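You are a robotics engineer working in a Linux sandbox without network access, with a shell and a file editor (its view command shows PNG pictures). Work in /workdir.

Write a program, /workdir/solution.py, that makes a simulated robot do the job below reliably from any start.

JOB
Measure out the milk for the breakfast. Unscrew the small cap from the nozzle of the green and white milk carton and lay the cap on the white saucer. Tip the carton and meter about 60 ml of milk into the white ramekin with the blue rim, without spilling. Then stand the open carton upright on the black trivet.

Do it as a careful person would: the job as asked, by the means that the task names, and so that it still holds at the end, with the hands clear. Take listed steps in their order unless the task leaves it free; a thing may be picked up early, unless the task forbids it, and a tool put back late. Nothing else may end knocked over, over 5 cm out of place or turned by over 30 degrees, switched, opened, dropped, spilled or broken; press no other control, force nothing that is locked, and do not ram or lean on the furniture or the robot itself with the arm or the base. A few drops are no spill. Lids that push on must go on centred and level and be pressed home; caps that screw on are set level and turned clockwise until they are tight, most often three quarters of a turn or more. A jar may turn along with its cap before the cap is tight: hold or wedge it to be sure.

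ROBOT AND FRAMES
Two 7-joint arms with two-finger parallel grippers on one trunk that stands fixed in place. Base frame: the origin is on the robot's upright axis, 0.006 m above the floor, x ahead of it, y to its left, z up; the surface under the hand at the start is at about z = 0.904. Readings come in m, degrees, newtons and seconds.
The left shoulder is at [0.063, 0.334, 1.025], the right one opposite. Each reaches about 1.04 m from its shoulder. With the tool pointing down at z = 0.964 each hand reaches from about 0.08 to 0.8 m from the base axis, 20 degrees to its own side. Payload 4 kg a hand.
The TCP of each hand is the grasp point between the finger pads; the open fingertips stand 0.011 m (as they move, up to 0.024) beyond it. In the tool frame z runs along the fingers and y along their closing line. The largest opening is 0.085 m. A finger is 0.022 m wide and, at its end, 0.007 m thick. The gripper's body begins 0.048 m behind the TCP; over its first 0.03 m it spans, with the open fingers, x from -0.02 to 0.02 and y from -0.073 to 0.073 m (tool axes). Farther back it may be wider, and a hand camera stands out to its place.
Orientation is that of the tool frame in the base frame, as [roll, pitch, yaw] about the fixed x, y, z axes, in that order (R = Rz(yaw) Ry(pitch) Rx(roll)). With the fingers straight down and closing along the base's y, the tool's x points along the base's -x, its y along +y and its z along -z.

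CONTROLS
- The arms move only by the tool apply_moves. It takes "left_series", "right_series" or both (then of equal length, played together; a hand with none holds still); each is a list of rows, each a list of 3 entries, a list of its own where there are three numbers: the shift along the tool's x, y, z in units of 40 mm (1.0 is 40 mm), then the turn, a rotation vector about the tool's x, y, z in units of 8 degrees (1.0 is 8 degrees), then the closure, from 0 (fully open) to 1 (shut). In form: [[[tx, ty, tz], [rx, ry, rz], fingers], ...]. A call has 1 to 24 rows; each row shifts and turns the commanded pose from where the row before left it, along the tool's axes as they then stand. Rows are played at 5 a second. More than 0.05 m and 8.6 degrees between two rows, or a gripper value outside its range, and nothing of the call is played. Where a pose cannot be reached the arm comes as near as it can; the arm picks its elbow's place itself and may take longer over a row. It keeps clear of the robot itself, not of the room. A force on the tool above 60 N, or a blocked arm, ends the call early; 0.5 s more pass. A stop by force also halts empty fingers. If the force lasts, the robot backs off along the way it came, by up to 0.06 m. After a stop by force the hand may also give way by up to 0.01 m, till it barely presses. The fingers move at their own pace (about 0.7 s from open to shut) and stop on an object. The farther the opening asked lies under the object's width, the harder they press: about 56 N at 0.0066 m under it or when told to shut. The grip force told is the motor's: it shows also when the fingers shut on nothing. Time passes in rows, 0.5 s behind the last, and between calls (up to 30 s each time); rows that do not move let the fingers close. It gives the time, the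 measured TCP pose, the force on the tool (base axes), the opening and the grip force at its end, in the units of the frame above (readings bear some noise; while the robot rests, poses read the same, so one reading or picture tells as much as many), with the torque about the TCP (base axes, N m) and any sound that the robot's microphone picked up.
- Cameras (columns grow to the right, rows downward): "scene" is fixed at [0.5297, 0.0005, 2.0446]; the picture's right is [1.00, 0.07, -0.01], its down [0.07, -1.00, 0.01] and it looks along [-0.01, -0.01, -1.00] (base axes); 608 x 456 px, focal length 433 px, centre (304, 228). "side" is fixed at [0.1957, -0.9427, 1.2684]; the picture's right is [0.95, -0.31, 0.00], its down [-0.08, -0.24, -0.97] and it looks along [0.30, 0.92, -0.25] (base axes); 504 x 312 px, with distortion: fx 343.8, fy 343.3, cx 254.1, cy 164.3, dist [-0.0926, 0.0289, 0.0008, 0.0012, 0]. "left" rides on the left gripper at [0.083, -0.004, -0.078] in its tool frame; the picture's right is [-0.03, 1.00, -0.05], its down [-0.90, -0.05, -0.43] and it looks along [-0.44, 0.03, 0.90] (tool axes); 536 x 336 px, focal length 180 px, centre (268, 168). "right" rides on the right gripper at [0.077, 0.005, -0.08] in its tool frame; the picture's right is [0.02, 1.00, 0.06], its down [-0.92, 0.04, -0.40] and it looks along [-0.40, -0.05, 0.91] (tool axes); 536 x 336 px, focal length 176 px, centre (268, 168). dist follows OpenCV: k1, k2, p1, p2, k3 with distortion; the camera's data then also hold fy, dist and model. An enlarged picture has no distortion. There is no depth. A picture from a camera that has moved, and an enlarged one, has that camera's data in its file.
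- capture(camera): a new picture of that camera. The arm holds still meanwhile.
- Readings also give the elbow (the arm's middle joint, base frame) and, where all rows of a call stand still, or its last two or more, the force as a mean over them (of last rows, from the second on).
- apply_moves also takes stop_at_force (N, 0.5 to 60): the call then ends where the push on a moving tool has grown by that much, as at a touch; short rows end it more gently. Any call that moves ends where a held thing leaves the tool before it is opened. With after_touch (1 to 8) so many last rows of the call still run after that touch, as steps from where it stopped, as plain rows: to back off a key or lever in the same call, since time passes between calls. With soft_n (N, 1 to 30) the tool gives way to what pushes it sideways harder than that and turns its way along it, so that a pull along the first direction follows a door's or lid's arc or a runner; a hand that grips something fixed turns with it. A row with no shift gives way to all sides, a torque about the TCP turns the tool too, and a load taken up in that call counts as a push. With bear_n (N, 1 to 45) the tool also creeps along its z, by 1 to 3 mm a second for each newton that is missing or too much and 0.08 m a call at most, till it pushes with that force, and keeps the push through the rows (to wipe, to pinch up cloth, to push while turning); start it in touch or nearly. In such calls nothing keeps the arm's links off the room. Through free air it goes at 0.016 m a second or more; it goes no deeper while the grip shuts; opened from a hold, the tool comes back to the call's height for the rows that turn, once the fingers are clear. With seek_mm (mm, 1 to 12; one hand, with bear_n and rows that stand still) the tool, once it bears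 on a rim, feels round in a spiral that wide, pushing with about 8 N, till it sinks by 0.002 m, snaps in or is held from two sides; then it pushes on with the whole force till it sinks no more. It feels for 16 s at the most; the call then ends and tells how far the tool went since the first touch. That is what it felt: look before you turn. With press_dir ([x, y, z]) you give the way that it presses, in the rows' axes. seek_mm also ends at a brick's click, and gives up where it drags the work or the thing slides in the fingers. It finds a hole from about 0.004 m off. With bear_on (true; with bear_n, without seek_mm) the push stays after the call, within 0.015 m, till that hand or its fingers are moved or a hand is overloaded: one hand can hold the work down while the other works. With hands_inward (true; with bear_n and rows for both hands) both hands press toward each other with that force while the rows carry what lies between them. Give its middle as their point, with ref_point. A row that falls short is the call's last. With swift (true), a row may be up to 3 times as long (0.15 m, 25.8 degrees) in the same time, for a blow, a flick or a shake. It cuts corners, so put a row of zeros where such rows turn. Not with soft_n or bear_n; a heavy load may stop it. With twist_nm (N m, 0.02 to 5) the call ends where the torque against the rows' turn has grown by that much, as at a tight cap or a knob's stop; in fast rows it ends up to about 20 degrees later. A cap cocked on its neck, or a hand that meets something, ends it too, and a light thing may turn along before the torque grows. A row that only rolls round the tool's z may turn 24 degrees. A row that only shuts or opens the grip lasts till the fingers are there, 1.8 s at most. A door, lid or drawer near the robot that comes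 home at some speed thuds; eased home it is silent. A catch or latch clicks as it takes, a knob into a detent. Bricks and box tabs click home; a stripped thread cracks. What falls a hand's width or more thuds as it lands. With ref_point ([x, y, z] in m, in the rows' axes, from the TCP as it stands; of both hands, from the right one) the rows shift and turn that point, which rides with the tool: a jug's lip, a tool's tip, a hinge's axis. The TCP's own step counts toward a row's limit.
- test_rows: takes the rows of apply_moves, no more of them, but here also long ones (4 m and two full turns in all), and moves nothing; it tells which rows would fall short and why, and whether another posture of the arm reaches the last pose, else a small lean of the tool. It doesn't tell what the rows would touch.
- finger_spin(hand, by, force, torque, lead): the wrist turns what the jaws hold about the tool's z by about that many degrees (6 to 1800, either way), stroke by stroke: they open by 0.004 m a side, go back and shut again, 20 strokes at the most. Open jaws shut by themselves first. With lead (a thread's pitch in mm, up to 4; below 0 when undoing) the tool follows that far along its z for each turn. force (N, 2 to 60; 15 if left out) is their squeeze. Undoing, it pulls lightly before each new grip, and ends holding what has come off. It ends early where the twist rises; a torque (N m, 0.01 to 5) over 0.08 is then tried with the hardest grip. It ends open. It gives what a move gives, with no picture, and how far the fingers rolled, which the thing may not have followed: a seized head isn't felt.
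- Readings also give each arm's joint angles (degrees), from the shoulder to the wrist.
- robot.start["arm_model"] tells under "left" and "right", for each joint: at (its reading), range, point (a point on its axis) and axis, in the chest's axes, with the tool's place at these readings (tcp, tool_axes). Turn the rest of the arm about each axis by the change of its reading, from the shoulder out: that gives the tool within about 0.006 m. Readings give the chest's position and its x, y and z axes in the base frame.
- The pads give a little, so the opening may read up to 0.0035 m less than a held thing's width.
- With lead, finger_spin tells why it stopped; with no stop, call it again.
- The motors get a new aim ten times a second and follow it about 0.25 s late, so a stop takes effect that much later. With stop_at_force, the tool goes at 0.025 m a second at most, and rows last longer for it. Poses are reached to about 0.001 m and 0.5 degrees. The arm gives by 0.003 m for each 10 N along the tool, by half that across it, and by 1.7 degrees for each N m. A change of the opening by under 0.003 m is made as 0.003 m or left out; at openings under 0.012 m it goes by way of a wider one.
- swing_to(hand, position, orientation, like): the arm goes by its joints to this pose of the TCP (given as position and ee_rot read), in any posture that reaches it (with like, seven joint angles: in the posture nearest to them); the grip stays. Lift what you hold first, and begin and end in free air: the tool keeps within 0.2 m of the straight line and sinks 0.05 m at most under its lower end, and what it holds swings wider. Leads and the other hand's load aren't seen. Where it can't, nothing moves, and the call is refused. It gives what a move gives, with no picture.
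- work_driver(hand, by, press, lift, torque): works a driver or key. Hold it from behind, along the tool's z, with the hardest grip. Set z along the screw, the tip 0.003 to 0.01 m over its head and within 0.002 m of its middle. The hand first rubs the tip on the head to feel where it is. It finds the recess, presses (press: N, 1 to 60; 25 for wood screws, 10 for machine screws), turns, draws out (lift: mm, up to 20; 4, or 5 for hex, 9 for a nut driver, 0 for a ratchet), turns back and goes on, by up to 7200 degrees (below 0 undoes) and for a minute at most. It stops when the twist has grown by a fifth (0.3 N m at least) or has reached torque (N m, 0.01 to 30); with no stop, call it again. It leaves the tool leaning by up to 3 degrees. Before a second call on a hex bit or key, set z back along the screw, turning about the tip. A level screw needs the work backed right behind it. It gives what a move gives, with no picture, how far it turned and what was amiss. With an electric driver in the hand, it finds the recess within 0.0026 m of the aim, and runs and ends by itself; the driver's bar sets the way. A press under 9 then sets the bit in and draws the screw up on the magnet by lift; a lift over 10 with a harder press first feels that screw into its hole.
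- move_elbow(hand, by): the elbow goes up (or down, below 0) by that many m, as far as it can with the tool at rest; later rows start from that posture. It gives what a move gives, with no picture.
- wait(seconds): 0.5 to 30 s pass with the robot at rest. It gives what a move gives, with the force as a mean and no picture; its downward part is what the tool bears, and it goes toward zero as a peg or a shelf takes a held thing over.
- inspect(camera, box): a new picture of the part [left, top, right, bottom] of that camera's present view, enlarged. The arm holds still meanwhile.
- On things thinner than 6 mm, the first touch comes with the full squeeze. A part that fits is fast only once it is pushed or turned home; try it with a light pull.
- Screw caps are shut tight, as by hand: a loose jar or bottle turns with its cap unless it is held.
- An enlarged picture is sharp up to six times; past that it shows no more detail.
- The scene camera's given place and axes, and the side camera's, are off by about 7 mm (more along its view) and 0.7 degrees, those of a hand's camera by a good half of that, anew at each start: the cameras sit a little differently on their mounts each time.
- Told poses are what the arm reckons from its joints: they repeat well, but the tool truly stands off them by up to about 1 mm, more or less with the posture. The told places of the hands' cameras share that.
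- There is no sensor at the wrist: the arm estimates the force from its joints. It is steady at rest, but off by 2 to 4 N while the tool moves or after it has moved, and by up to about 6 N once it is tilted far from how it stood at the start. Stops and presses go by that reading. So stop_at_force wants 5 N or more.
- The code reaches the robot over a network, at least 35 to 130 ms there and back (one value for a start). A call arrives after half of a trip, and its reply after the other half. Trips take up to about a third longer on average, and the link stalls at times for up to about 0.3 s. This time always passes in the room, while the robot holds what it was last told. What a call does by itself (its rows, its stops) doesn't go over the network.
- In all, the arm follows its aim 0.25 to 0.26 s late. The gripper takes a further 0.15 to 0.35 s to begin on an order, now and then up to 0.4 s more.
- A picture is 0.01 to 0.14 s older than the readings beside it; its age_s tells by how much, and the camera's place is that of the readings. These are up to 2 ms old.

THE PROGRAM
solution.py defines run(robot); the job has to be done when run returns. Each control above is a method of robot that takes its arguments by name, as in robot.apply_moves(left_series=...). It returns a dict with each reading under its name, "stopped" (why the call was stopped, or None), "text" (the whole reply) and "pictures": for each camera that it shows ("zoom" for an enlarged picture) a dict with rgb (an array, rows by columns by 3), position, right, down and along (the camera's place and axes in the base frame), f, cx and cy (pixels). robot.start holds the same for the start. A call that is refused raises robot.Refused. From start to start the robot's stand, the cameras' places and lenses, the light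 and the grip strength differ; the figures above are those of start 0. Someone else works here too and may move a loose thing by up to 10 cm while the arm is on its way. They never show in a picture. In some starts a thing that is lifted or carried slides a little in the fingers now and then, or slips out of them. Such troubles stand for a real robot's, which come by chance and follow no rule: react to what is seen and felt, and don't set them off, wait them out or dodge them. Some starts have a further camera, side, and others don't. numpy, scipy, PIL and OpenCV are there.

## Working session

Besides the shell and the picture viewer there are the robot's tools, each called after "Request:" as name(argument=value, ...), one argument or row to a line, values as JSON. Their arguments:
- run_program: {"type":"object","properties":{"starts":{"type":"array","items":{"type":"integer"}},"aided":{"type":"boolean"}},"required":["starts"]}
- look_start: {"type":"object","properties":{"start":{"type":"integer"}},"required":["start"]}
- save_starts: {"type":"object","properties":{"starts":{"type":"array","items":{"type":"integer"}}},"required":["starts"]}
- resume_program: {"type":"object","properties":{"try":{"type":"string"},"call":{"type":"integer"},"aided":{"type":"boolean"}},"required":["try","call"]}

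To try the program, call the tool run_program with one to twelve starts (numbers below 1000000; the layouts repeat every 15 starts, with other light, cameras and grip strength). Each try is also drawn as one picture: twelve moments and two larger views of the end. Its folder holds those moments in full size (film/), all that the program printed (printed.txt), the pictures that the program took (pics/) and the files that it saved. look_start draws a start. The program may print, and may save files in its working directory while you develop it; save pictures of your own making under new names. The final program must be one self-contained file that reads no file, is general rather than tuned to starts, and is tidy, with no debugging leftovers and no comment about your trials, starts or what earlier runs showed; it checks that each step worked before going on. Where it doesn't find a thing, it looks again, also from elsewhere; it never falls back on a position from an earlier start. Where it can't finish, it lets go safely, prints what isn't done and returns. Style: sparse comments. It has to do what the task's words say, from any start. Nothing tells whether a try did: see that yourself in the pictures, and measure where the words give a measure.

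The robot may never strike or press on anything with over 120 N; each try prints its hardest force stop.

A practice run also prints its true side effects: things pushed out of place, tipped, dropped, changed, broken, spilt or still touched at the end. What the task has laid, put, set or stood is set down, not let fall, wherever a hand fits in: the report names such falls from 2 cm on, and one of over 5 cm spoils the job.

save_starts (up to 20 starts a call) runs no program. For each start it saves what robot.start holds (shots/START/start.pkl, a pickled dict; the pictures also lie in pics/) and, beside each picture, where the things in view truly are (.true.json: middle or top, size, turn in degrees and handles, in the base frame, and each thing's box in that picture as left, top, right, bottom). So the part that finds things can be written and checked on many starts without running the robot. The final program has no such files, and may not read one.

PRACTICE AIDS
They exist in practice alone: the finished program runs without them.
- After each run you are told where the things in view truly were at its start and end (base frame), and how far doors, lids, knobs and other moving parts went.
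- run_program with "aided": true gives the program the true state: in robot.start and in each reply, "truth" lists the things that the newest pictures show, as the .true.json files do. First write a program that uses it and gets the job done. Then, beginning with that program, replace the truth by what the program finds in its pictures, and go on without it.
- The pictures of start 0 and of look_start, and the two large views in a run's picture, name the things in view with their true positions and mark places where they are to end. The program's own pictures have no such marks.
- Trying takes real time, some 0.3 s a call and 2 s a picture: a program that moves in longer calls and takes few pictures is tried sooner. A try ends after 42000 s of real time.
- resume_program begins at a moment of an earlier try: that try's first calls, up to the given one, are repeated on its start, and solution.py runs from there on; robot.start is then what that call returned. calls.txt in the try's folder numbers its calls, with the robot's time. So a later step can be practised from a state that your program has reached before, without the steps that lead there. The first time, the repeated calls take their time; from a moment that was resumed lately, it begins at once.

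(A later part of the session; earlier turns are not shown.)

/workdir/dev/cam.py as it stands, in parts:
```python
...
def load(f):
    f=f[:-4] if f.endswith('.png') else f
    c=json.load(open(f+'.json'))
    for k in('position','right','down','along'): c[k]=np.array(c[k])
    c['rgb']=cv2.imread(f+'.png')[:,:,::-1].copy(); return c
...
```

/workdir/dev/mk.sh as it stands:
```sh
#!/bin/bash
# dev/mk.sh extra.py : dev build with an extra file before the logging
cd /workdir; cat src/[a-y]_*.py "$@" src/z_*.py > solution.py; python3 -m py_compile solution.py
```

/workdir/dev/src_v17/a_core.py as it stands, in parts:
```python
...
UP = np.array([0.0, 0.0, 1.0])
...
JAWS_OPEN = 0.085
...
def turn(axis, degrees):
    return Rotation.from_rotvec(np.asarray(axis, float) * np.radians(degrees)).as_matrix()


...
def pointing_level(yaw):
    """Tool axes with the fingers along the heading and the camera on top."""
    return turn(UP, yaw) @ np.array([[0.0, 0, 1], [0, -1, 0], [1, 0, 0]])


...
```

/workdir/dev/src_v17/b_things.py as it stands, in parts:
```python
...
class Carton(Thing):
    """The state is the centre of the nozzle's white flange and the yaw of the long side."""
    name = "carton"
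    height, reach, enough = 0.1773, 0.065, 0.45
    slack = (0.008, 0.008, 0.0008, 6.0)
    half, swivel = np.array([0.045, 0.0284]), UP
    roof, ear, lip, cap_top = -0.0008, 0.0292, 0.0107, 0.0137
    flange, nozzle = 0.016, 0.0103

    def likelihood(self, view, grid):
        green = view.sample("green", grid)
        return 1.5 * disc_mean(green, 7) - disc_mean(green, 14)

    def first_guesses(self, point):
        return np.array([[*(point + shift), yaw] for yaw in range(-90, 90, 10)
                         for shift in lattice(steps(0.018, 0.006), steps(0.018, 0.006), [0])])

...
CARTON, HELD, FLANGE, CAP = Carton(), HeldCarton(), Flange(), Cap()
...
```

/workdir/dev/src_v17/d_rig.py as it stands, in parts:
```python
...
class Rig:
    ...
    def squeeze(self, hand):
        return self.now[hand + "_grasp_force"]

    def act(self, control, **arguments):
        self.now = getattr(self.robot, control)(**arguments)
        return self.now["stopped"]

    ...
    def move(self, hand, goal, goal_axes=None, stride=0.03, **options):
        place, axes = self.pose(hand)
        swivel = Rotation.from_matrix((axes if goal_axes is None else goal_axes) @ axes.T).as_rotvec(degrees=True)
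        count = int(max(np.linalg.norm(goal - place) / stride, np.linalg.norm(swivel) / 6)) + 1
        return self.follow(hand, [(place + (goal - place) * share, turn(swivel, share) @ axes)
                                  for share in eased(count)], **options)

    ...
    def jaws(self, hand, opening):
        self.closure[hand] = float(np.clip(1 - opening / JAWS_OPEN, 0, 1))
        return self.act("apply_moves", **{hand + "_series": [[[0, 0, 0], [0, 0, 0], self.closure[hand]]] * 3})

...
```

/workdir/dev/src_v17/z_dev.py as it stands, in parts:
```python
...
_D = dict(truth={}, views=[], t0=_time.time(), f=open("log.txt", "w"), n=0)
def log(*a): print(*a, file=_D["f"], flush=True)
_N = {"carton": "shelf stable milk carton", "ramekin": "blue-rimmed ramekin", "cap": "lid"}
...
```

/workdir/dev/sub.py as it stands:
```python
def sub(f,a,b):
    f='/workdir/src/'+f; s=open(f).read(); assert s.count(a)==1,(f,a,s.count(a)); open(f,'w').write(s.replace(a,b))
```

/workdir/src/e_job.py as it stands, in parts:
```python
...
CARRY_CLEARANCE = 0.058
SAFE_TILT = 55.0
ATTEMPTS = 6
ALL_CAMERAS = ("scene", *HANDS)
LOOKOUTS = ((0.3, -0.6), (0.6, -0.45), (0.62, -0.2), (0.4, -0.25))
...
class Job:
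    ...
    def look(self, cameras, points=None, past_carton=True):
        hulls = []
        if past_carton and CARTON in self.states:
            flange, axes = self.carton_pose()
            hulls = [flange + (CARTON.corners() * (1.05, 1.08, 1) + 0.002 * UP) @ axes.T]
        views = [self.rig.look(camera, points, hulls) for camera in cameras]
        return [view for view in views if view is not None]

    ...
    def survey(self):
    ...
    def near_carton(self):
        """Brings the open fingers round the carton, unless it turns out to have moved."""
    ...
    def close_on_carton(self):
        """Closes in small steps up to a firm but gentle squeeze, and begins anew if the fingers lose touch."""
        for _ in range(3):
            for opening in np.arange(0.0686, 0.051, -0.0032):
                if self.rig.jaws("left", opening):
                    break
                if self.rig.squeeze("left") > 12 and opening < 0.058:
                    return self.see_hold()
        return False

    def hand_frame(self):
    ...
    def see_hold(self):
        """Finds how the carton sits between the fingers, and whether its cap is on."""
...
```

```bash
cd /workdir && grep -n -A40 "FAULT trivet" runs/018_start18*/log.txt | cut -c1-250 | head -60; grep "confirm trivet" runs/018_start18*/log.txt | head -5; grep -l "SLIPPED" runs/*/log.txt; python3 - <<'E'
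import json,glob,collections
S=collections.defaultdict(set)
for f in glob.glob('/workdir/shots/*/pics/*scene*.true.json'):
    d=json.load(open(f)); d=d if isinstance(d,list) else d.get('things',d)
    for t in d: S[t['name']].add(tuple(t['size']))
for k,v in S.items(): print(k,len(v),sorted(v)[:1],sorted(v)[-1:])
E
```

```text
258:FAULT trivet
259-confirm trivet scene [ 0.7853 -0.0774  0.9318  0.0828] q 0.20 seen 0.57 off [ 53.3 -55.4]
260-confirm trivet right [ 0.7765 -0.085   0.9318  0.0852] q 0.37 seen 0.27 off [ 44.5 -63. ]
261-confirm trivet scene [ 0.5474 -0.407   0.9318  0.0785] q 0.35 seen 0.78 off [-184.6 -385. ]
262-confirm trivet left [ 0.549  -0.4068  0.9318  0.0729] q 0.28 seen 0.45 off [-183.  -384.8]
263-confirm trivet right [ 0.551  -0.4062  0.9318  0.0748] q 0.24 seen 1.00 off [-181.  -384.2]
264-confirm trivet scene [ 0.4903 -0.4001  0.9318  0.0704] q 0.39 seen 0.73 off [-241.7 -378.1]
265-confirm trivet left [ 0.4954 -0.4029  0.9318  0.0704] q 0.42 seen 0.13 off [-236.6 -380.9]
266-confirm trivet right [ 0.4977 -0.3984  0.9318  0.0714] q 0.30 seen 0.72 off [-234.3 -376.4]
267-confirm trivet left [ 0.528  -0.7378  0.9318  0.0819] q 0.42 seen 0.37 off [-204.  -715.8]
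268-confirm trivet right [ 0.5207 -0.7379  0.9318  0.0814] q 0.40 seen 1.00 off [-211.3 -715.9]
269-confirm trivet scene [ 0.2831 -0.0655  0.9318  0.0766] q 0.38 seen 1.00 off [-448.9  -43.5]
270-confirm trivet right [ 0.2833 -0.0602  0.9318  0.0709] q 0.35 seen 0.42 off [-448.7  -38.2]
271-confirm trivet scene [0.2957 0.095  0.9318 0.0891] q 0.30 seen 1.00 off [-436.3  117. ]
272-confirm trivet scene [ 0.7569 -0.3977  0.9318  0.0735] q 0.14 seen 1.00 off [  24.9 -375.7]
273-confirm trivet left [ 0.7596 -0.3972  0.9318  0.069 ] q 0.21 seen 1.00 off [  27.6 -375.2]
274-confirm trivet right [ 0.758  -0.3939  0.9318  0.0677] q 0.21 seen 1.00 off [  26.  -371.9]
275-confirm trivet scene [ 0.6677 -0.4293  0.9318  0.0701] q 0.15 seen 1.00 off [ -64.3 -407.3]
276-confirm trivet left [ 0.6758 -0.4324  0.9318  0.071 ] q 0.19 seen 1.00 off [ -56.2 -410.4]
277-confirm trivet right [ 0.6788 -0.4365  0.9318  0.0712] q 0.27 seen 1.00 off [ -53.2 -414.5]
278-confirm trivet right [ 0.3971 -0.7227  0.9318  0.0738] q 0.36 seen 1.00 off [-334.9 -700.7]
279-#227 <genexpr> r t262.6 (2s) [ 0.3002 -0.6001  1.2344] F [-1.7, 2.4, -1.2] w 0.0424 0.0 [-38   9  14  62  -2 110 -39]
280-confirm trivet scene [ 0.5775 -0.3884  0.9318  0.0747] q 0.18 seen 1.00 off [-154.5 -366.4]
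281-confirm trivet left [ 0.5712 -0.3874  0.9318  0.0736] q 0.19 seen 0.53 off [-160.8 -365.4]
282-confirm trivet right [ 0.5699 -0.3902  0.9318  0.0779] q 0.26 seen 1.00 off [-162.1 -368.2]
283-confirm trivet scene [ 0.5304 -0.396   0.9318  0.073 ] q 0.30 seen 0.83 off [-201.6 -374. ]
284-confirm trivet left [ 0.53   -0.3979  0.9318  0.0732] q 0.22 seen 0.37 off [-202.  -375.9]
285-confirm trivet right [ 0.5273 -0.3978  0.9318  0.0754] q 0.26 seen 0.77 off [-204.7 -375.8]
286-confirm trivet scene [ 0.2811 -0.0632  0.9318  0.0751] q 0.36 seen 1.00 off [-450.9  -41.2]
287-confirm trivet right [ 0.2775 -0.0675  0.9318  0.0706] q 0.29 seen 0.45 off [-454.5  -45.5]
288-confirm trivet scene [0.2967 0.0944 0.9318 0.0866] q 0.31 seen 1.00 off [-435.3  116.4]
289-confirm trivet scene [ 0.2806 -0.0347  0.9318  0.0953] q 0.31 seen 1.00 off [-451.4  -12.7]
290-confirm trivet right [ 0.2794 -0.0361  0.9318  0.0959] q 0.31 seen 0.32 off [-452.6  -14.1]
291-confirm trivet scene [ 0.6682 -0.4382  0.9318  0.0772] q 0.20 seen 0.88 off [ -63.8 -416.2]
292-confirm trivet left [ 0.6677 -0.4325  0.9318  0.0755] q 0.22 seen 1.00 off [ -64.3 -410.5]
293-confirm trivet right [ 0.668  -0.433   0.9318  0.0761] q 0.17 seen 1.00 off [ -64. -411.]
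294-confirm trivet left [ 0.515  -0.7326  0.9318  0.0781] q 0.51 seen 0.30 off [-217.  -710.6]
295-confirm trivet right [ 0.5116 -0.725   0.9318  0.0795] q 0.49 seen 1.00 off [-220.4 -703. ]
296-#247 from_elsewhere r t268.3 (2s) [ 0.2792 -0.5994  1.2152] F [0.2, 2.0, 0.0] w 0.0424 0.1 [-39   6  14  70  -2 105 -37]
297-confirm trivet left [ 0.5184 -0.7249  0.9318  0.0787] q 0.45 seen 0.33 off [-213.6 -702.9]
298-confirm trivet right [ 0.511  -0.725   0.9318  0.0785] q 0.47 seen 1.00 off [-221. -703.]
confirm trivet scene [ 0.7315 -0.0217  0.9318  0.0854] q 0.76 seen 1.00 off [-0.5  0.3]
confirm trivet left [ 0.7337 -0.0233  0.9318  0.0866] q 0.78 seen 1.00 off [ 1.7 -1.3]
confirm trivet right [ 0.7331 -0.0232  0.9318  0.0843] q 0.71 seen 0.58 off [ 1.1 -1.2]
confirm trivet scene [ 0.7321 -0.0211  0.9318  0.0863] q 0.76 seen 1.00 off [0.1 0.9]
confirm trivet left [ 0.7307 -0.0268  0.9318  0.083 ] q 0.90 seen 0.22 off [-1.3 -4.8]
runs/011_start14/log.txt
runs/011_start9/log.txt
runs/013_start25/log.txt
runs/017_start30/log.txt
runs/017_start38/log.txt
runs/018_start21/log.txtTraceback (most recent call last):
  File "<stdin>", line 5, in <module>
KeyError: 'size'
```

```bash
cd /workdir && grep -n -A60 "FAULT drop" runs/018_start23*/log.txt | cut -c1-230 | head -70
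```

```text
43:FAULT drop
44-#52 raise_right r t97.2 (2s) [ 0.5515 -0.202   1.161 ] F [-1.2, 0.5, -1.7] w 0.0273 33.5 [ -9  40 -69  46  40 111 163]
45-   TRUTH moved lid [0.551, -0.201, 1.14] -88.0 -> [0.721, -0.219, 1.131] 161.0 19
46-#53 lay_cap r t102.6 (11s) [ 0.714  -0.2212  1.1511] F [-0.6, 0.1, -0.7] w 0.0273 33.3 [ -3  45 -48  31  37  94  70]
47-   TRUTH moved lid [0.721, -0.219, 1.131] 161.0 -> [0.714, -0.22, 0.969] 163.0 3
48-#54 lay_cap r t104.8 (4s) [ 0.7135 -0.2218  0.9896] F [-0.4, -0.3, 0.7] w 0.0273 33.3 [  0  59 -46  30  38  97  69]
49-   TRUTH moved lid [0.714, -0.22, 0.969] 163.0 -> [0.693, -0.176, 0.917] -159.0 180
50-#55 lay_cap r t106.3 (2s) [ 0.7132 -0.222   0.9906] F [-0.3, -0.3, 0.7] w 0.0421 0.1 [  0  58 -46  30  38  97  69]
51-#56 lay_cap r t108.3 (3s) [ 0.7132 -0.222   0.9906] F [-0.3, -0.3, 0.5] w 0.0213 0.1 [  0  58 -46  30  38  97  69]
52-#57 raise_right r t110.5 (4s) [ 0.7138 -0.2219  1.1614] F [-0.6, -1.5, 0.6] w 0.0213 0.0 [ -2  44 -46  30  36  95  70]
53-confirm saucer scene [ 0.7324 -0.1016  0.93    0.075 ] q 0.96 seen 0.33 off [-2.6  0.4]
54-confirm saucer left [ 0.7334 -0.0986  0.93    0.0729] q 0.86 seen 0.25 off [-1.6  3.4]
55-confirm saucer right [ 0.7347 -0.1033  0.93    0.0746] q 0.91 seen 0.98 off [-0.3 -1.3]
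56-#61 lay_cap r t112.8 (3s) [ 0.7354 -0.1036  1.1503] F [1.7, -1.7, -0.8] w 0.0213 0.1 [  8  46 -47  30  39  86  60]
57-#62 remove_cap r t114.3 (3s) [ 0.7352 -0.1038  1.1505] F [1.7, -1.6, -0.7] w 0.0421 0.0 [  7  46 -47  30  39  86  60]
58-hold [ 0.0136 -0.0004  0.0552  0.    ] q 0.63 true [ 0.0133 -0.0002  0.0545] tilt 0
59-   capped 0.00
60-confirm cap scene [ 0.6917 -0.1774  0.92    0.    ] q 0.99 seen 1.00 off [-1.3 -1.4]
61-confirm cap right [ 0.6921 -0.1791  0.92    0.    ] q 0.91 seen 0.94 off [-0.9 -3.1]
62-#69 pick_up_cap r t116.8 (3s) [ 0.6912 -0.1783  1.1608] F [0.8, -0.4, 0.1] w 0.0421 0.1 [  2  43 -47  31  36  96  66]
63-#70 pick_up_cap r t118.8 (3s) [ 0.6932 -0.1779  1.0109] F [-1.1, 0.5, 0.3] w 0.0421 0.0 [  4  57 -45  30  37  99  65]
64-confirm cap right [ 0.6919 -0.1793  0.92    0.    ] q 0.94 seen 1.00 off [-1.1 -3.3]
65-#72 lower_right r t120.5 (3s) [ 0.6919 -0.1803  0.9664] F [-1.3, -0.2, 0.7] w 0.0421 0.0 [  2  58 -44  37  36  93  63]
66-#73 lower_right r t124.5 (7s) [ 0.6925 -0.1785  0.9427] F [-1.6, 0.2, 3.5] w 0.0421 0.6 [  1  59 -46  40  38  90  62] stopped in row 17 (right hand): the force on the tool changed by as much as was asked; the commanded pose now
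67-#74 lower_right r t125.4 (2s) [ 0.6913 -0.1786  0.9431] F [-1.5, 1.7, 2.2] w 0.0421 0.4 [  0  59 -46  41  38  90  62]
68-   TRUTH moved lid [0.692, -0.176, 0.917] -159.0 -> [0.682, -0.173, 0.917] -165.0 180
69-   TRUTH moved saucer [0.736, -0.103, 0.928] 15.0 -> [0.739, -0.111, 0.928] -1.0 13
70-#75 pick_up_cap r t127.2 (3s) [ 0.6924 -0.1787  0.9452] F [1.0, 0.3, 4.0] w 0.0065 0.8 [  1  59 -46  40  38  90  62]
71-   TRUTH moved saucer [0.739, -0.111, 0.928] -1.0 -> [0.733, -0.106, 0.926] 15.0 8
72-#76 remove_cap r t129.4 (4s) [ 0.6926 -0.1788  0.9455] F [-0.6, -1.4, 1.7] w 0.0424 0.1 [  1  59 -46  40  38  90  61]
73-#77 raise_right r t132.0 (4s) [ 0.6935 -0.1777  1.1581] F [-1.5, -1.6, 0.1] w 0.0424 0.1 [  2  44 -46  30  36  96  66]
74-hold [ 0.014  -0.0002  0.055  -0.4104] q 0.63 true [ 0.0133 -0.0001  0.0546] tilt 0
75-   capped 0.00
76-confirm cap scene [ 0.6919 -0.1793  0.92    0.    ] q 0.00 seen 0.00 off [ 9.9 -6.3]
77-confirm cap right [ 0.6814 -0.1756  0.92    0.    ] q 0.96 seen 1.00 off [-0.6 -2.6]
78-#81 pick_up_cap r t133.6 (2s) [ 0.6819 -0.1764  1.1609] F [-0.7, -1.0, -0.3] w 0.0424 0.1 [  2  43 -46  31  35  98  65]
79-#82 pick_up_cap r t135.5 (3s) [ 0.6805 -0.1756  1.0118] F [-0.3, 0.2, 1.1] w 0.0424 0.1 [  4  56 -45  32  36 100  64]
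80-confirm cap right [ 0.6808 -0.1754  0.92    0.    ] q 0.94 seen 1.00 off [-1.2 -2.4]
81-#84 lower_right r t137.2 (3s) [ 0.6808 -0.1764  0.9657] F [-0.4, -0.4, 0.4] w 0.0424 0.0 [  1  57 -46  40  37  93  61]
82-#85 lower_right r t140.9 (7s) [ 0.6817 -0.1738  0.9427] F [-0.1, -0.1, 3.7] w 0.0424 0.1 [  0  57 -46  45  37  88  60] stopped in row 16 (right hand): the force on the tool changed by as much as was asked; the commanded pose no
83-#86 lower_right r t141.9 (2s) [ 0.6811 -0.1742  0.9434] F [-0.2, 0.7, 2.7] w 0.0424 0.3 [  0  57 -46  45  37  88  60]
84-   TRUTH moved lid [0.681, -0.173, 0.917] -165.0 -> [0.674, -0.171, 0.917] -168.0 180
85-   TRUTH moved saucer [0.734, -0.105, 0.927] 14.0 -> [0.736, -0.114, 0.928] -1.0 12
86-#87 pick_up_cap r t143.5 (3s) [ 0.6815 -0.1742  0.9459] F [-0.1, 0.3, 4.7] w 0.0068 0.2 [  0  57 -46  44  37  88  60]
87-#88 remove_cap r t145.7 (4s) [ 0.6814 -0.1744  0.9461] F [-0.9, 0.1, 1.6] w 0.0416 0.1 [  0  57 -46  44  37  89  60]
88-#89 raise_right r t148.3 (5s) [ 0.682  -0.1748  1.1579] F [-0.7, -1.4, -0.8] w 0.0416 0.0 [  2  43 -46  31  35  97  65]
89-hold [ 0.0139 -0.0007  0.0551 -0.4896] q 0.62 true [ 0.0134 -0.0001  0.0546] tilt 0
90-   capped 0.00
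91-confirm cap scene [ 0.6808 -0.1754  0.92    0.    ] q 0.00 seen 0.00 off [ 6.8 -4.4]
92-confirm cap right [ 0.6747 -0.1737  0.92    0.    ] q 1.00 seen 1.00 off [ 0.7 -2.7]
93-#93 pick_up_cap r t149.9 (2s) [ 0.6742 -0.1738  1.1604] F [0.0, -0.3, 1.3] w 0.0416 0.0 [  3  43 -46  30  35  99  65]
94-#94 pick_up_cap r t151.9 (3s) [ 0.6741 -0.1738  1.0113] F [-0.7, -0.3, 1.4] w 0.0416 0.0 [  3  55 -45  35  35  98  63]
95-confirm cap right [ 0.672  -0.1727  0.92    0.    ] q 1.00 seen 1.00 off [-2.  -1.7]
96-#96 lower_right r t153.6 (3s) [ 0.6719 -0.1727  0.9664] F [-0.7, -0.5, 0.2] w 0.0416 0.2 [  0  56 -46  44  36  91  60]
97-   TRUTH moved saucer [0.736, -0.114, 0.928] -1.0 -> [0.733, -0.108, 0.927] 13.0 12
98-#97 lower_right r t157.3 (6s) [ 0.6721 -0.1726  0.9432] F [-1.8, 0.1, 1.8] w 0.0416 0.2 [  0  56 -46  48  37  87  58] stopped in row 16 (right hand): the force on the tool changed by as much as was asked; the commanded pose now
99-#98 lower_right r t158.3 (2s) [ 0.6721 -0.1725  0.9443] F [-1.4, 0.6, 1.4] w 0.0416 0.4 [  0  56 -46  48  37  87  58]
100-   TRUTH moved lid [0.673, -0.171, 0.917] -168.0 -> [0.664, -0.17, 0.917] -170.0 180
101-   TRUTH moved saucer [0.733, -0.108, 0.927] 13.0 -> [0.732, -0.115, 0.927] 1.0 11
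102-#99 pick_up_cap r t160.0 (3s) [ 0.6727 -0.1723  0.9459] F [-1.9, 0.1, 3.3] w 0.0057 0.0 [  0  56 -46  48  37  87  58]
103-   TRUTH moved saucer [0.732, -0.115, 0.927] 1.0 -> [0.731, -0.108, 0.927] 15.0 10
```

```bash
cd /workdir && python3 - <<'E'
import json,glob,collections,re
import numpy as np
S=collections.defaultdict(set)
for f in glob.glob('/workdir/shots/*/pics/*scene*.true.json'):
    d=json.load(open(f)); d=d if isinstance(d,list) else d.get('things',d)
    for t in d: S[t['name']].add(str({k:v for k,v in t.items() if 'size' in k or 'diam' in k or 'leng' in k}))
for k,v in S.items(): print(k,len(v),sorted(v)[:1],sorted(v)[-1:])
for name in ('trivet','carton','ramekin','saucer'):
  Q=collections.defaultdict(list)
  for f in sorted(glob.glob('runs/01[5-8]_*/log.txt')):
    if 'start18' in f or '018_start21' in f: continue
    L=[(m[1],np.array(m[2].split(),float),float(m[3]),float(m[4])) for m in re.finditer(r'confirm %s (\w+) \[(.*?)\] q (\S+) seen (\S+)'%name,open(f).read())]
    for cam,s,q,seen in L:
        if seen>0.25: Q[cam].append(q)
  for cam,q in Q.items(): print(name,cam,len(q),np.sort(q)[:14],np.median(q))
E
grep -n -B6 "SLIPPED" runs/017_start3[08]/log.txt | cut -c1-260
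```

```text
shelf stable milk carton 1 ["{'size': [0.09, 0.061, 0.188]}"] ["{'size': [0.09, 0.061, 0.188]}"]
blue-rimmed ramekin 1 ["{'size': [0.085, 0.085, 0.062]}"] ["{'size': [0.085, 0.085, 0.062]}"]
trivet 12 ["{'size': [0.167, 0.167, 0.017]}"] ["{'size': [0.194, 0.194, 0.017]}"]
lid 1 ["{'size': [0.027, 0.027, 0.011]}"] ["{'size': [0.027, 0.027, 0.011]}"]
sifter lid 1 ["{'size': [0.068, 0.066, 0.015]}"] ["{'size': [0.068, 0.066, 0.015]}"]
cinnamon shaker 1 ["{'size': [0.063, 0.062, 0.046]}"] ["{'size': [0.063, 0.062, 0.046]}"]
breakfast bowl 1 ["{'size': [0.15, 0.148, 0.067]}"] ["{'size': [0.15, 0.148, 0.067]}"]
spoon 1 ["{'size': [0.186, 0.039, 0.016]}"] ["{'size': [0.186, 0.039, 0.016]}"]
quarter-cup measure 1 ["{'size': [0.155, 0.067, 0.031]}"] ["{'size': [0.155, 0.067, 0.031]}"]
half-cup measure 1 ["{'size': [0.165, 0.08, 0.04]}"] ["{'size': [0.165, 0.08, 0.04]}"]
saucer 1 ["{'size': [0.15, 0.148, 0.02]}"] ["{'size': [0.15, 0.148, 0.02]}"]
small plastic cup 1 ["{'size': [0.047, 0.047, 0.037]}"] ["{'size': [0.047, 0.047, 0.037]}"]
eggshell 16 ["{'size': [0.04, 0.039, 0.025]}"] ["{'size': [0.046, 0.05, 0.047]}"]
dish soap pump 1 ['{}'] ['{}']
glass measuring jug 1 ["{'size': [0.134, 0.088, 0.094]}"] ["{'size': [0.134, 0.088, 0.094]}"]
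canister lid 1 ["{'size': [0.122, 0.122, 0.045]}"] ["{'size': [0.122, 0.122, 0.045]}"]
cane syrup bottle flip lid 1 ['{}'] ['{}']
kitchen scale 1 ["{'size': [0.17, 0.22, 0.018]}"] ["{'size': [0.17, 0.22, 0.018]}"]
kitchen scale tare button 1 ['{}'] ['{}']
apple 1 ["{'size': [0.073, 0.074, 0.063]}"] ["{'size': [0.073, 0.074, 0.063]}"]
trivet scene 72 [0.59 0.61 0.62 0.62 0.63 0.63 0.65 0.65 0.65 0.65 0.65 0.66 0.67 0.67] 0.785
trivet right 55 [0.6  0.61 0.63 0.65 0.68 0.69 0.69 0.7  0.73 0.74 0.74 0.75 0.76 0.77] 0.83
trivet left 18 [0.65 0.7  0.71 0.71 0.77 0.79 0.81 0.81 0.81 0.86 0.87 0.87 0.89 0.89] 0.835
carton scene 46 [0.67 0.7  0.76 0.78 0.8  0.8  0.8  0.81 0.81 0.83 0.83 0.85 0.85 0.85] 0.88
carton left 131 [0.4  0.4  0.44 0.45 0.5  0.52 0.54 0.56 0.57 0.58 0.59 0.59 0.6  0.61] 0.78
carton right 25 [0.9  0.9  0.9  0.9  0.9  0.91 0.91 0.91 0.92 0.92 0.92 0.92 0.92 0.92] 0.92
ramekin scene 63 [0.04 0.23 0.71 0.72 0.75 0.75 0.76 0.76 0.77 0.8  0.81 0.81 0.81 0.82] 0.88
ramekin left 26 [0.1  0.14 0.17 0.55 0.6  0.62 0.62 0.63 0.63 0.63 0.64 0.65 0.66 0.68] 0.67
ramekin right 2 [0.05 0.06] 0.055
saucer scene 40 [0.63 0.64 0.65 0.74 0.84 0.88 0.89 0.89 0.89 0.9  0.91 0.91 0.91 0.91] 0.93
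saucer left 17 [0.8  0.82 0.82 0.84 0.85 0.86 0.86 0.87 0.87 0.87 0.87 0.88 0.91 0.91] 0.87
saucer right 71 [0.67 0.77 0.8  0.82 0.82 0.82 0.83 0.83 0.83 0.83 0.85 0.85 0.85 0.86] 0.92
runs/017_start30/log.txt-67-#77 park_right r t110.9 (7s) [ 0.2783 -0.5991  1.2033] F [1.7, 1.0, 1.5] w 0.0419 0.0 [-57   6  -6  72   0 102 -40]
runs/017_start30/log.txt-68-confirm ramekin scene [0.6582 0.2526 0.966  0.0422] q 0.91 seen 0.46 
runs/017_start30/log.txt-69-confirm ramekin left [0.6592 0.2542 0.966  0.0422] q 0.63 seen 0.48 
runs/017_start30/log.txt-70-#80 carry l t113.7 (9s) [ 0.5643 -0.1474  1.0751] F [-0.7, 1.3, -0.9] w 0.0592 17.7 [ 58  51 -19  86 -68 -89  46]
runs/017_start30/log.txt-71-hold [0.0174 0.     0.0181 0.    ] q 0.87 
runs/017_start30/log.txt-72-   capped 0.00
runs/017_start30/log.txt:73:SLIPPED
--
runs/017_start30/log.txt-102-   capped 0.00
runs/017_start30/log.txt-103-confirm ramekin scene [0.6581 0.2526 0.966  0.0422] q 0.91 seen 0.46 
runs/017_start30/log.txt-104-confirm ramekin left [0.6587 0.2538 0.966  0.0422] q 0.63 seen 0.54 
runs/017_start30/log.txt-105-#109 carry l t147.6 (3s) [ 0.5642 -0.1479  1.0765] F [-1.5, 1.9, -2.6] w 0.0592 16.1 [ 59  51 -18  85 -70 -89  46]
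runs/017_start30/log.txt-106-hold [ 0.0171 -0.0003  0.0363 -0.1166] q 0.77 
runs/017_start30/log.txt-107-   capped 0.00
runs/017_start30/log.txt:108:SLIPPED
--
runs/017_start38/log.txt-171-sip 18.0 [91.4 92.8 94.2 95.6 95.7 95.7 95.8 95.8 95.9 96.  96.  96.1 96.1 96.2 96.2 94.9 93.6 92.2 90.9]
runs/017_start38/log.txt-172-#142 tip l t162.0 (184s) [0.6166 0.1147 1.0286] F [0.8, 1.3, -3.3] w 0.0589 12.0 [ -2  33 -38 132 -22 -61 -65]
runs/017_start38/log.txt-173-#143 meter l t164.0 (13s) [0.6166 0.1145 1.0285] F [0.9, 1.2, -3.3] w 0.0589 12.2 [ -2  33 -38 132 -22 -61 -65]
runs/017_start38/log.txt-174-hold [  0.0132  -0.0003   0.0528 -11.3472] q 0.77 
runs/017_start38/log.txt-175-   capped 0.00
runs/017_start38/log.txt-176-#145 tip l t169.0 (57s) [0.6064 0.0699 1.0969] F [0.0, -0.3, -3.3] w 0.0589 12.1 [ 38  26 -15 116 -67 -65  38]
runs/017_start38/log.txt:177:SLIPPED
```

```bash
cd /workdir && python3 - <<'E'
import glob,re
import numpy as np
for f in sorted(glob.glob('runs/01[3-8]_*/log.txt')):
    T=open(f).read()
    H=np.array([m[1].split() for m in re.finditer(r'hold \[(.*?)\] q',T)],float)
    F=[float(m[2]) for m in re.finditer(r'(?:tip|carry) l t.*? w (\S+) (\S+)',T)]
    if len(F)<3: continue
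    print(f.split('/')[1],'F %.1f'%np.median(F),'pitch',' '.join('%.0f'%p for p in H[:,3]),'| z',' '.join('%.0f'%(p*1000) for p in H[::3,2]))
E
```

```text
013_start10 F 23.3 pitch 1 1 1 0 0 0 0 0 0 0 0 0 0 0 0 2 0 0 0 0 0 0 0 0 0 0 0 0 0 0 0 0 0 | z 60 60 60 59 59 60 59 59 59 60 60
013_start12 F 24.0 pitch -2 -2 -2 0 0 0 0 0 0 3 1 0 0 0 3 2 1 2 2 3 3 3 2 2 3 3 0 -2 0 2 0 2 0 | z 60 62 62 62 61 61 61 61 61 60 62
013_start13 F 17.5 pitch -2 1 -2 -2 -2 1 1 1 1 1 0 0 1 1 1 1 1 0 1 0 0 0 0 1 1 1 1 1 0 -2 -0 -2 -0 | z 60 60 59 59 59 59 59 59 58 59 60
013_start14 F 18.7 pitch -2 0 0 -2 -1 -1 -0 -0 -0 -0 -0 -0 -0 -0 -0 -0 -0 -0 -0 -1 -0 -0 -0 -0 -0 -0 -4 -4 -16 -11 -10 -10 -10 | z 58 58 51 51 51 51 51 50 50 50 44
013_start25 F 21.7 pitch 16 16 1 16 -2 -2 -2 -2 -2 0 -2 -0 -0 -0 0 0 0 -2 -2 0 0 0 0 0 8 -0 -2 -2 0 -0 -2 0 -0 0 1 0 0 8 2 1 1 0 -0 -0 -2 0 0 -2 0 0 -0 -1 0 0 0 0 0 -2 -2 -2 -2 -2 0 0 0 8 0 0 0 -2 1 0 0 -2 0 1 0 -0 7 1 1 1 0 -2 -0 1 -1 1 1 -2 1 1 -2 1 0 0 -0 -0 | z 39 37 62 62 61 61 61 61 43 62 62 61 61 61 61 61 61 60 62 61 62 62 62 62 62 61 45 61 62 60 59 59 61
013_start28 F 16.4 pitch 0 0 0 0 -2 -2 -2 -0 -2 -0 -2 -2 -2 -0 -0 -2 -0 -2 -0 2 -0 2 -0 0 -2 0 -0 -2 -2 -2 -2 | z 59 60 51 50 51 50 50 51 50 51 46
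013_start29 F 17.2 pitch 0 0 0 -2 -2 0 0 0 0 0 0 0 0 0 0 0 0 0 0 0 0 0 0 0 0 0 0 0 -2 0 -2 0 | z 61 60 61 60 60 60 60 60 60 61 60
013_start7 F 15.2 pitch -0 -0 -0 -2 -3 -2 -0 -0 0 0 0 0 0 -2 0 0 0 0 0 0 -0 -0 0 0 -2 0 -3 -3 -2 -3 | z 62 62 62 62 62 62 62 62 61 53
017_start25 F 21.8 pitch 0 0 0 -0 0 0 -0 -0 -0 0 0 -0 0 0 -0 -0 -0 -0 -0 0 0 -0 0 0 0 -0 -0 0 -0 -0 -0 -0 | z 58 59 58 58 58 58 58 58 58 59 59
017_start30 F 16.0 pitch 0 0 0 0 -0 0 -0 -0 -0 -0 -0 -0 -0 -0 0 -0 -0 -0 -2 -2 -2 -2 -2 -2 -2 -2 -2 -2 -2 -2 -2 -2 -2 -2 -2 -2 -2 -2 -2 -1 -1 -1 | z 63 18 63 36 63 63 62 62 62 62 62 62 62 51
017_start31 F 20.4 pitch 0 0 0 -0 0 0 -0 0 -0 0 0 0 0 0 0 0 0 0 0 0 0 0 0 0 0 0 0 0 0 -0 -0 | z 57 57 58 57 57 57 57 57 57 57 57
017_start32 F 17.3 pitch 0 0 0 0 0 0 0 -0 0 0 0 -0 0 0 0 0 0 0 0 0 0 0 0 0 0 0 0 0 0 0 0 0 -0 0 -0 | z 58 58 58 57 58 58 57 58 58 58 58 58
017_start33 F 15.4 pitch 0 0 0 -0 -0 0 -0 -0 -0 -0 0 -0 -0 -0 -0 -0 -0 -0 -0 -0 -0 0 -0 0 -0 -0 -0 -0 -0 -0 -0 | z 57 58 57 57 57 57 57 57 57 57 57
017_start34 F 13.4 pitch 0 0 0 0 0 0 0 0 0 0 0 0 0 0 0 0 0 0 0 0 0 0 0 0 0 0 0 0 0 0 0 0 -0 -0 -0 | z 61 61 61 61 61 61 61 61 61 60 61 61
017_start35 F 26.2 pitch 0 0 0 -0 -0 -0 0 -0 -0 -0 -0 -0 -0 -0 -0 -0 -0 -0 -0 -0 -0 0 -0 -0 -0 -0 -4 -4 -4 -4 -4 | z 57 58 57 57 57 57 57 57 57 56 56
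017_start36 F 19.5 pitch 1 0 0 -0 -0 0 -0 -0 0 -0 0 0 0 0 0 -0 -0 -0 0 -0 -0 -0 0 0 -1 0 -0 -0 -0 -0 -0 -0 | z 52 52 52 52 52 51 51 51 52 52 52
017_start38 F 12.2 pitch 0 0 0 0 0 0 0 -3 -3 -3 -3 -3 -3 -3 -5 -6 -6 -5 -6 -6 -6 -5 -5 -5 -11 -11 -11 -11 -10 -10 -11 -0 -0 0 -0 0 0 0 -2 -2 -2 -2 -1 -1 -1 -1 -1 | z 63 63 63 52 53 52 52 52 53 54 51 63 58 58 47 44
017_start39 F 17.7 pitch 0 0 0 0 0 0 0 0 -0 0 0 0 0 0 0 -0 -0 0 0 0 0 0 0 0 0 0 0 0 0 0 -0 -0 -0 | z 61 61 61 61 61 61 61 61 61 61 61
018_start15 F 23.5 pitch 0 0 0 -0 0 -0 0 0 0 0 0 0 0 0 0 0 0 0 0 0 0 0 0 0 0 0 0 0 -0 0 0 0 0 0 0 -0 | z 57 57 57 57 57 57 57 57 57 56 57 57
018_start16 F 25.7 pitch 0 0 0 0 -0 0 0 1 1 0 1 0 0 1 1 1 1 1 0 1 0 0 1 1 1 1 0 -3 -3 -2 -2 -2 | z 59 59 59 52 52 52 52 52 52 52 48
018_start18 F 19.0 pitch 0 0 0 0 0 0 1 0 0 0 0 0 0 0 0 0 0 0 0 0 0 0 0 0 0 0 0 0 0 0 0 0 0 0 0 0 0 0 1 1 1 0 0 0 | z 62 62 62 62 62 62 61 61 62 61 61 62 56 56 54
018_start19 F 14.1 pitch 0 0 0 0 0 0 0 0 -0 -0 0 0 -0 -0 -0 0 0 0 0 0 0 0 0 0 0 0 0 0 0 0 0 -0 0 0 0 | z 59 59 60 59 60 59 59 59 59 59 59 59
018_start24 F 19.2 pitch 0 0 0 0 0 0 0 0 0 -0 -0 -0 0 0 0 0 0 0 -0 -0 -0 -0 -0 -0 0 -0 -0 -0 -0 0 -0 -0 -0 | z 62 62 62 61 62 61 61 61 61 61 62
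018_start43 F 15.3 pitch 0 0 0 -0 0 -0 -0 -0 -0 -0 -0 -0 -0 -0 -1 -0 -0 -0 -0 -0 -0 0 -0 -0 -0 -0 -0 -0 -0 -0 | z 62 61 62 61 61 61 61 61 61 61
018_start44 F 19.4 pitch 0 0 0 0 0 0 0 -0 -0 -0 0 -0 -0 -0 -0 -0 -0 -0 0 -0 -0 0 0 0 -0 -0 0 -0 0 0 0 0 | z 62 62 62 62 62 62 62 62 62 62 62
```

```bash
cd /workdir && cp -r src dev/src_v20 && python3 - <<'E'
import sys; sys.path.insert(0,'dev')
from sub import sub
sub('e_job.py','''        """Closes in small steps up to a firm but gentle squeeze, and begins anew if the fingers lose touch."""
        for _ in range(3):
            for opening in np.arange(0.0686, 0.051, -0.0032):
                if self.rig.jaws("left", opening):
                    break
                if self.rig.squeeze("left") > 12 and opening < 0.058:
                    return self.see_hold()
        return False
''','''        """Closes by steps to a bare touch, and from there as far as a firm but gentle squeeze takes."""
        rig, bite = self.rig, 0.0033
        for gap in (0.0096, 0.0064, 0.0032):
            rig.jaws("left", CARTON.width + gap)
        for _ in range(3):
            rig.jaws("left", CARTON.width)
            rig.jaws("left", CARTON.width - bite)
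            log("bite %.1f" % (bite * 1000), rig.opening("left"), rig.squeeze("left"), bool(rig.now["stopped"]))  #DEV
            if rig.squeeze("left") > 0.8 * SQUEEZE:
                break
            bite = min(bite * SQUEEZE / max(rig.squeeze("left"), 1), bite + 0.003)
        return self.see_hold()
''')
sub('e_job.py','SAFE_TILT = 55.0\n','SAFE_TILT = 55.0\nSQUEEZE = 16.5\n')
sub('b_things.py','    flange, nozzle = 0.016, 0.0103\n','    width, flange, nozzle = 0.06, 0.016, 0.0103\n')
E
cat > dev/x_crush2.py <<'E'


def run(robot):
    warnings.simplefilter("ignore")
    job = Job(robot); rig = job.rig
    rig.jaws("left", 0); rig.jaws("left", 0); log("FMAX", rig.squeeze("left")); rig.jaws("left", JAWS_OPEN)
    job.survey(); job.near_carton(); rng = np.random.default_rng(); job.see_hold = lambda: True
    for k in range(36):
        t = _D["truth"][_N["carton"]]; x, y, z, a = rng.uniform(0.015, 0.020), rng.uniform(-.0015, .0015), rng.uniform(0.055, 0.063), rng.uniform(-1, 1)
        flange = np.r_[t["centre"][:2], t["foot_top_z"][0] + 0.1773]
        rig.move("left", flange - turn(UP, t["yaw"] + a) @ (x, y, z), pointing_level(t["yaw"] + a), stride=0.02)
        job.close_on_carton(); rig.act("wait", seconds=0.5); log("END", rig.opening("left"), rig.squeeze("left"))
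        if rig.opening("left") < 0.052: break
        rig.jaws("left", 0.0696)
        if k % 6 == 5: rig.look("left")
E
dev/mk.sh dev/x_crush2.py
cat > dev/t30.py <<'E'
import glob,re,sys
for f in sorted(glob.glob('/workdir/runs/%03d_*/log.txt'%int(sys.argv[1]))):
    out=[]
    for l in open(f):
        p=l.split()
        if l.startswith('FMAX'): out.append('Fmax '+p[1]+':')
        if l.startswith('bite'): out.append(('' if p[1]=='3.3' else '(%s)'%p[1])+'%.0f'%float(p[3])+('!' if p[4]=='True' else '')); last=float(p[3])
        if l.startswith('END'): out[-1]+=('>%.0f'%float(p[2]) if abs(float(p[2])-last)>2 else '')+('[%.1f]'%(float(p[1])*1000) if float(p[1])+float(p[2])/1e4<0.0595 else '')+','
        if l.startswith('#') and 'close_on' in l and 'stopped' in l: out.append('S')
    print(f.split('/')[3],*out)
E
```

```text
(no output)
```

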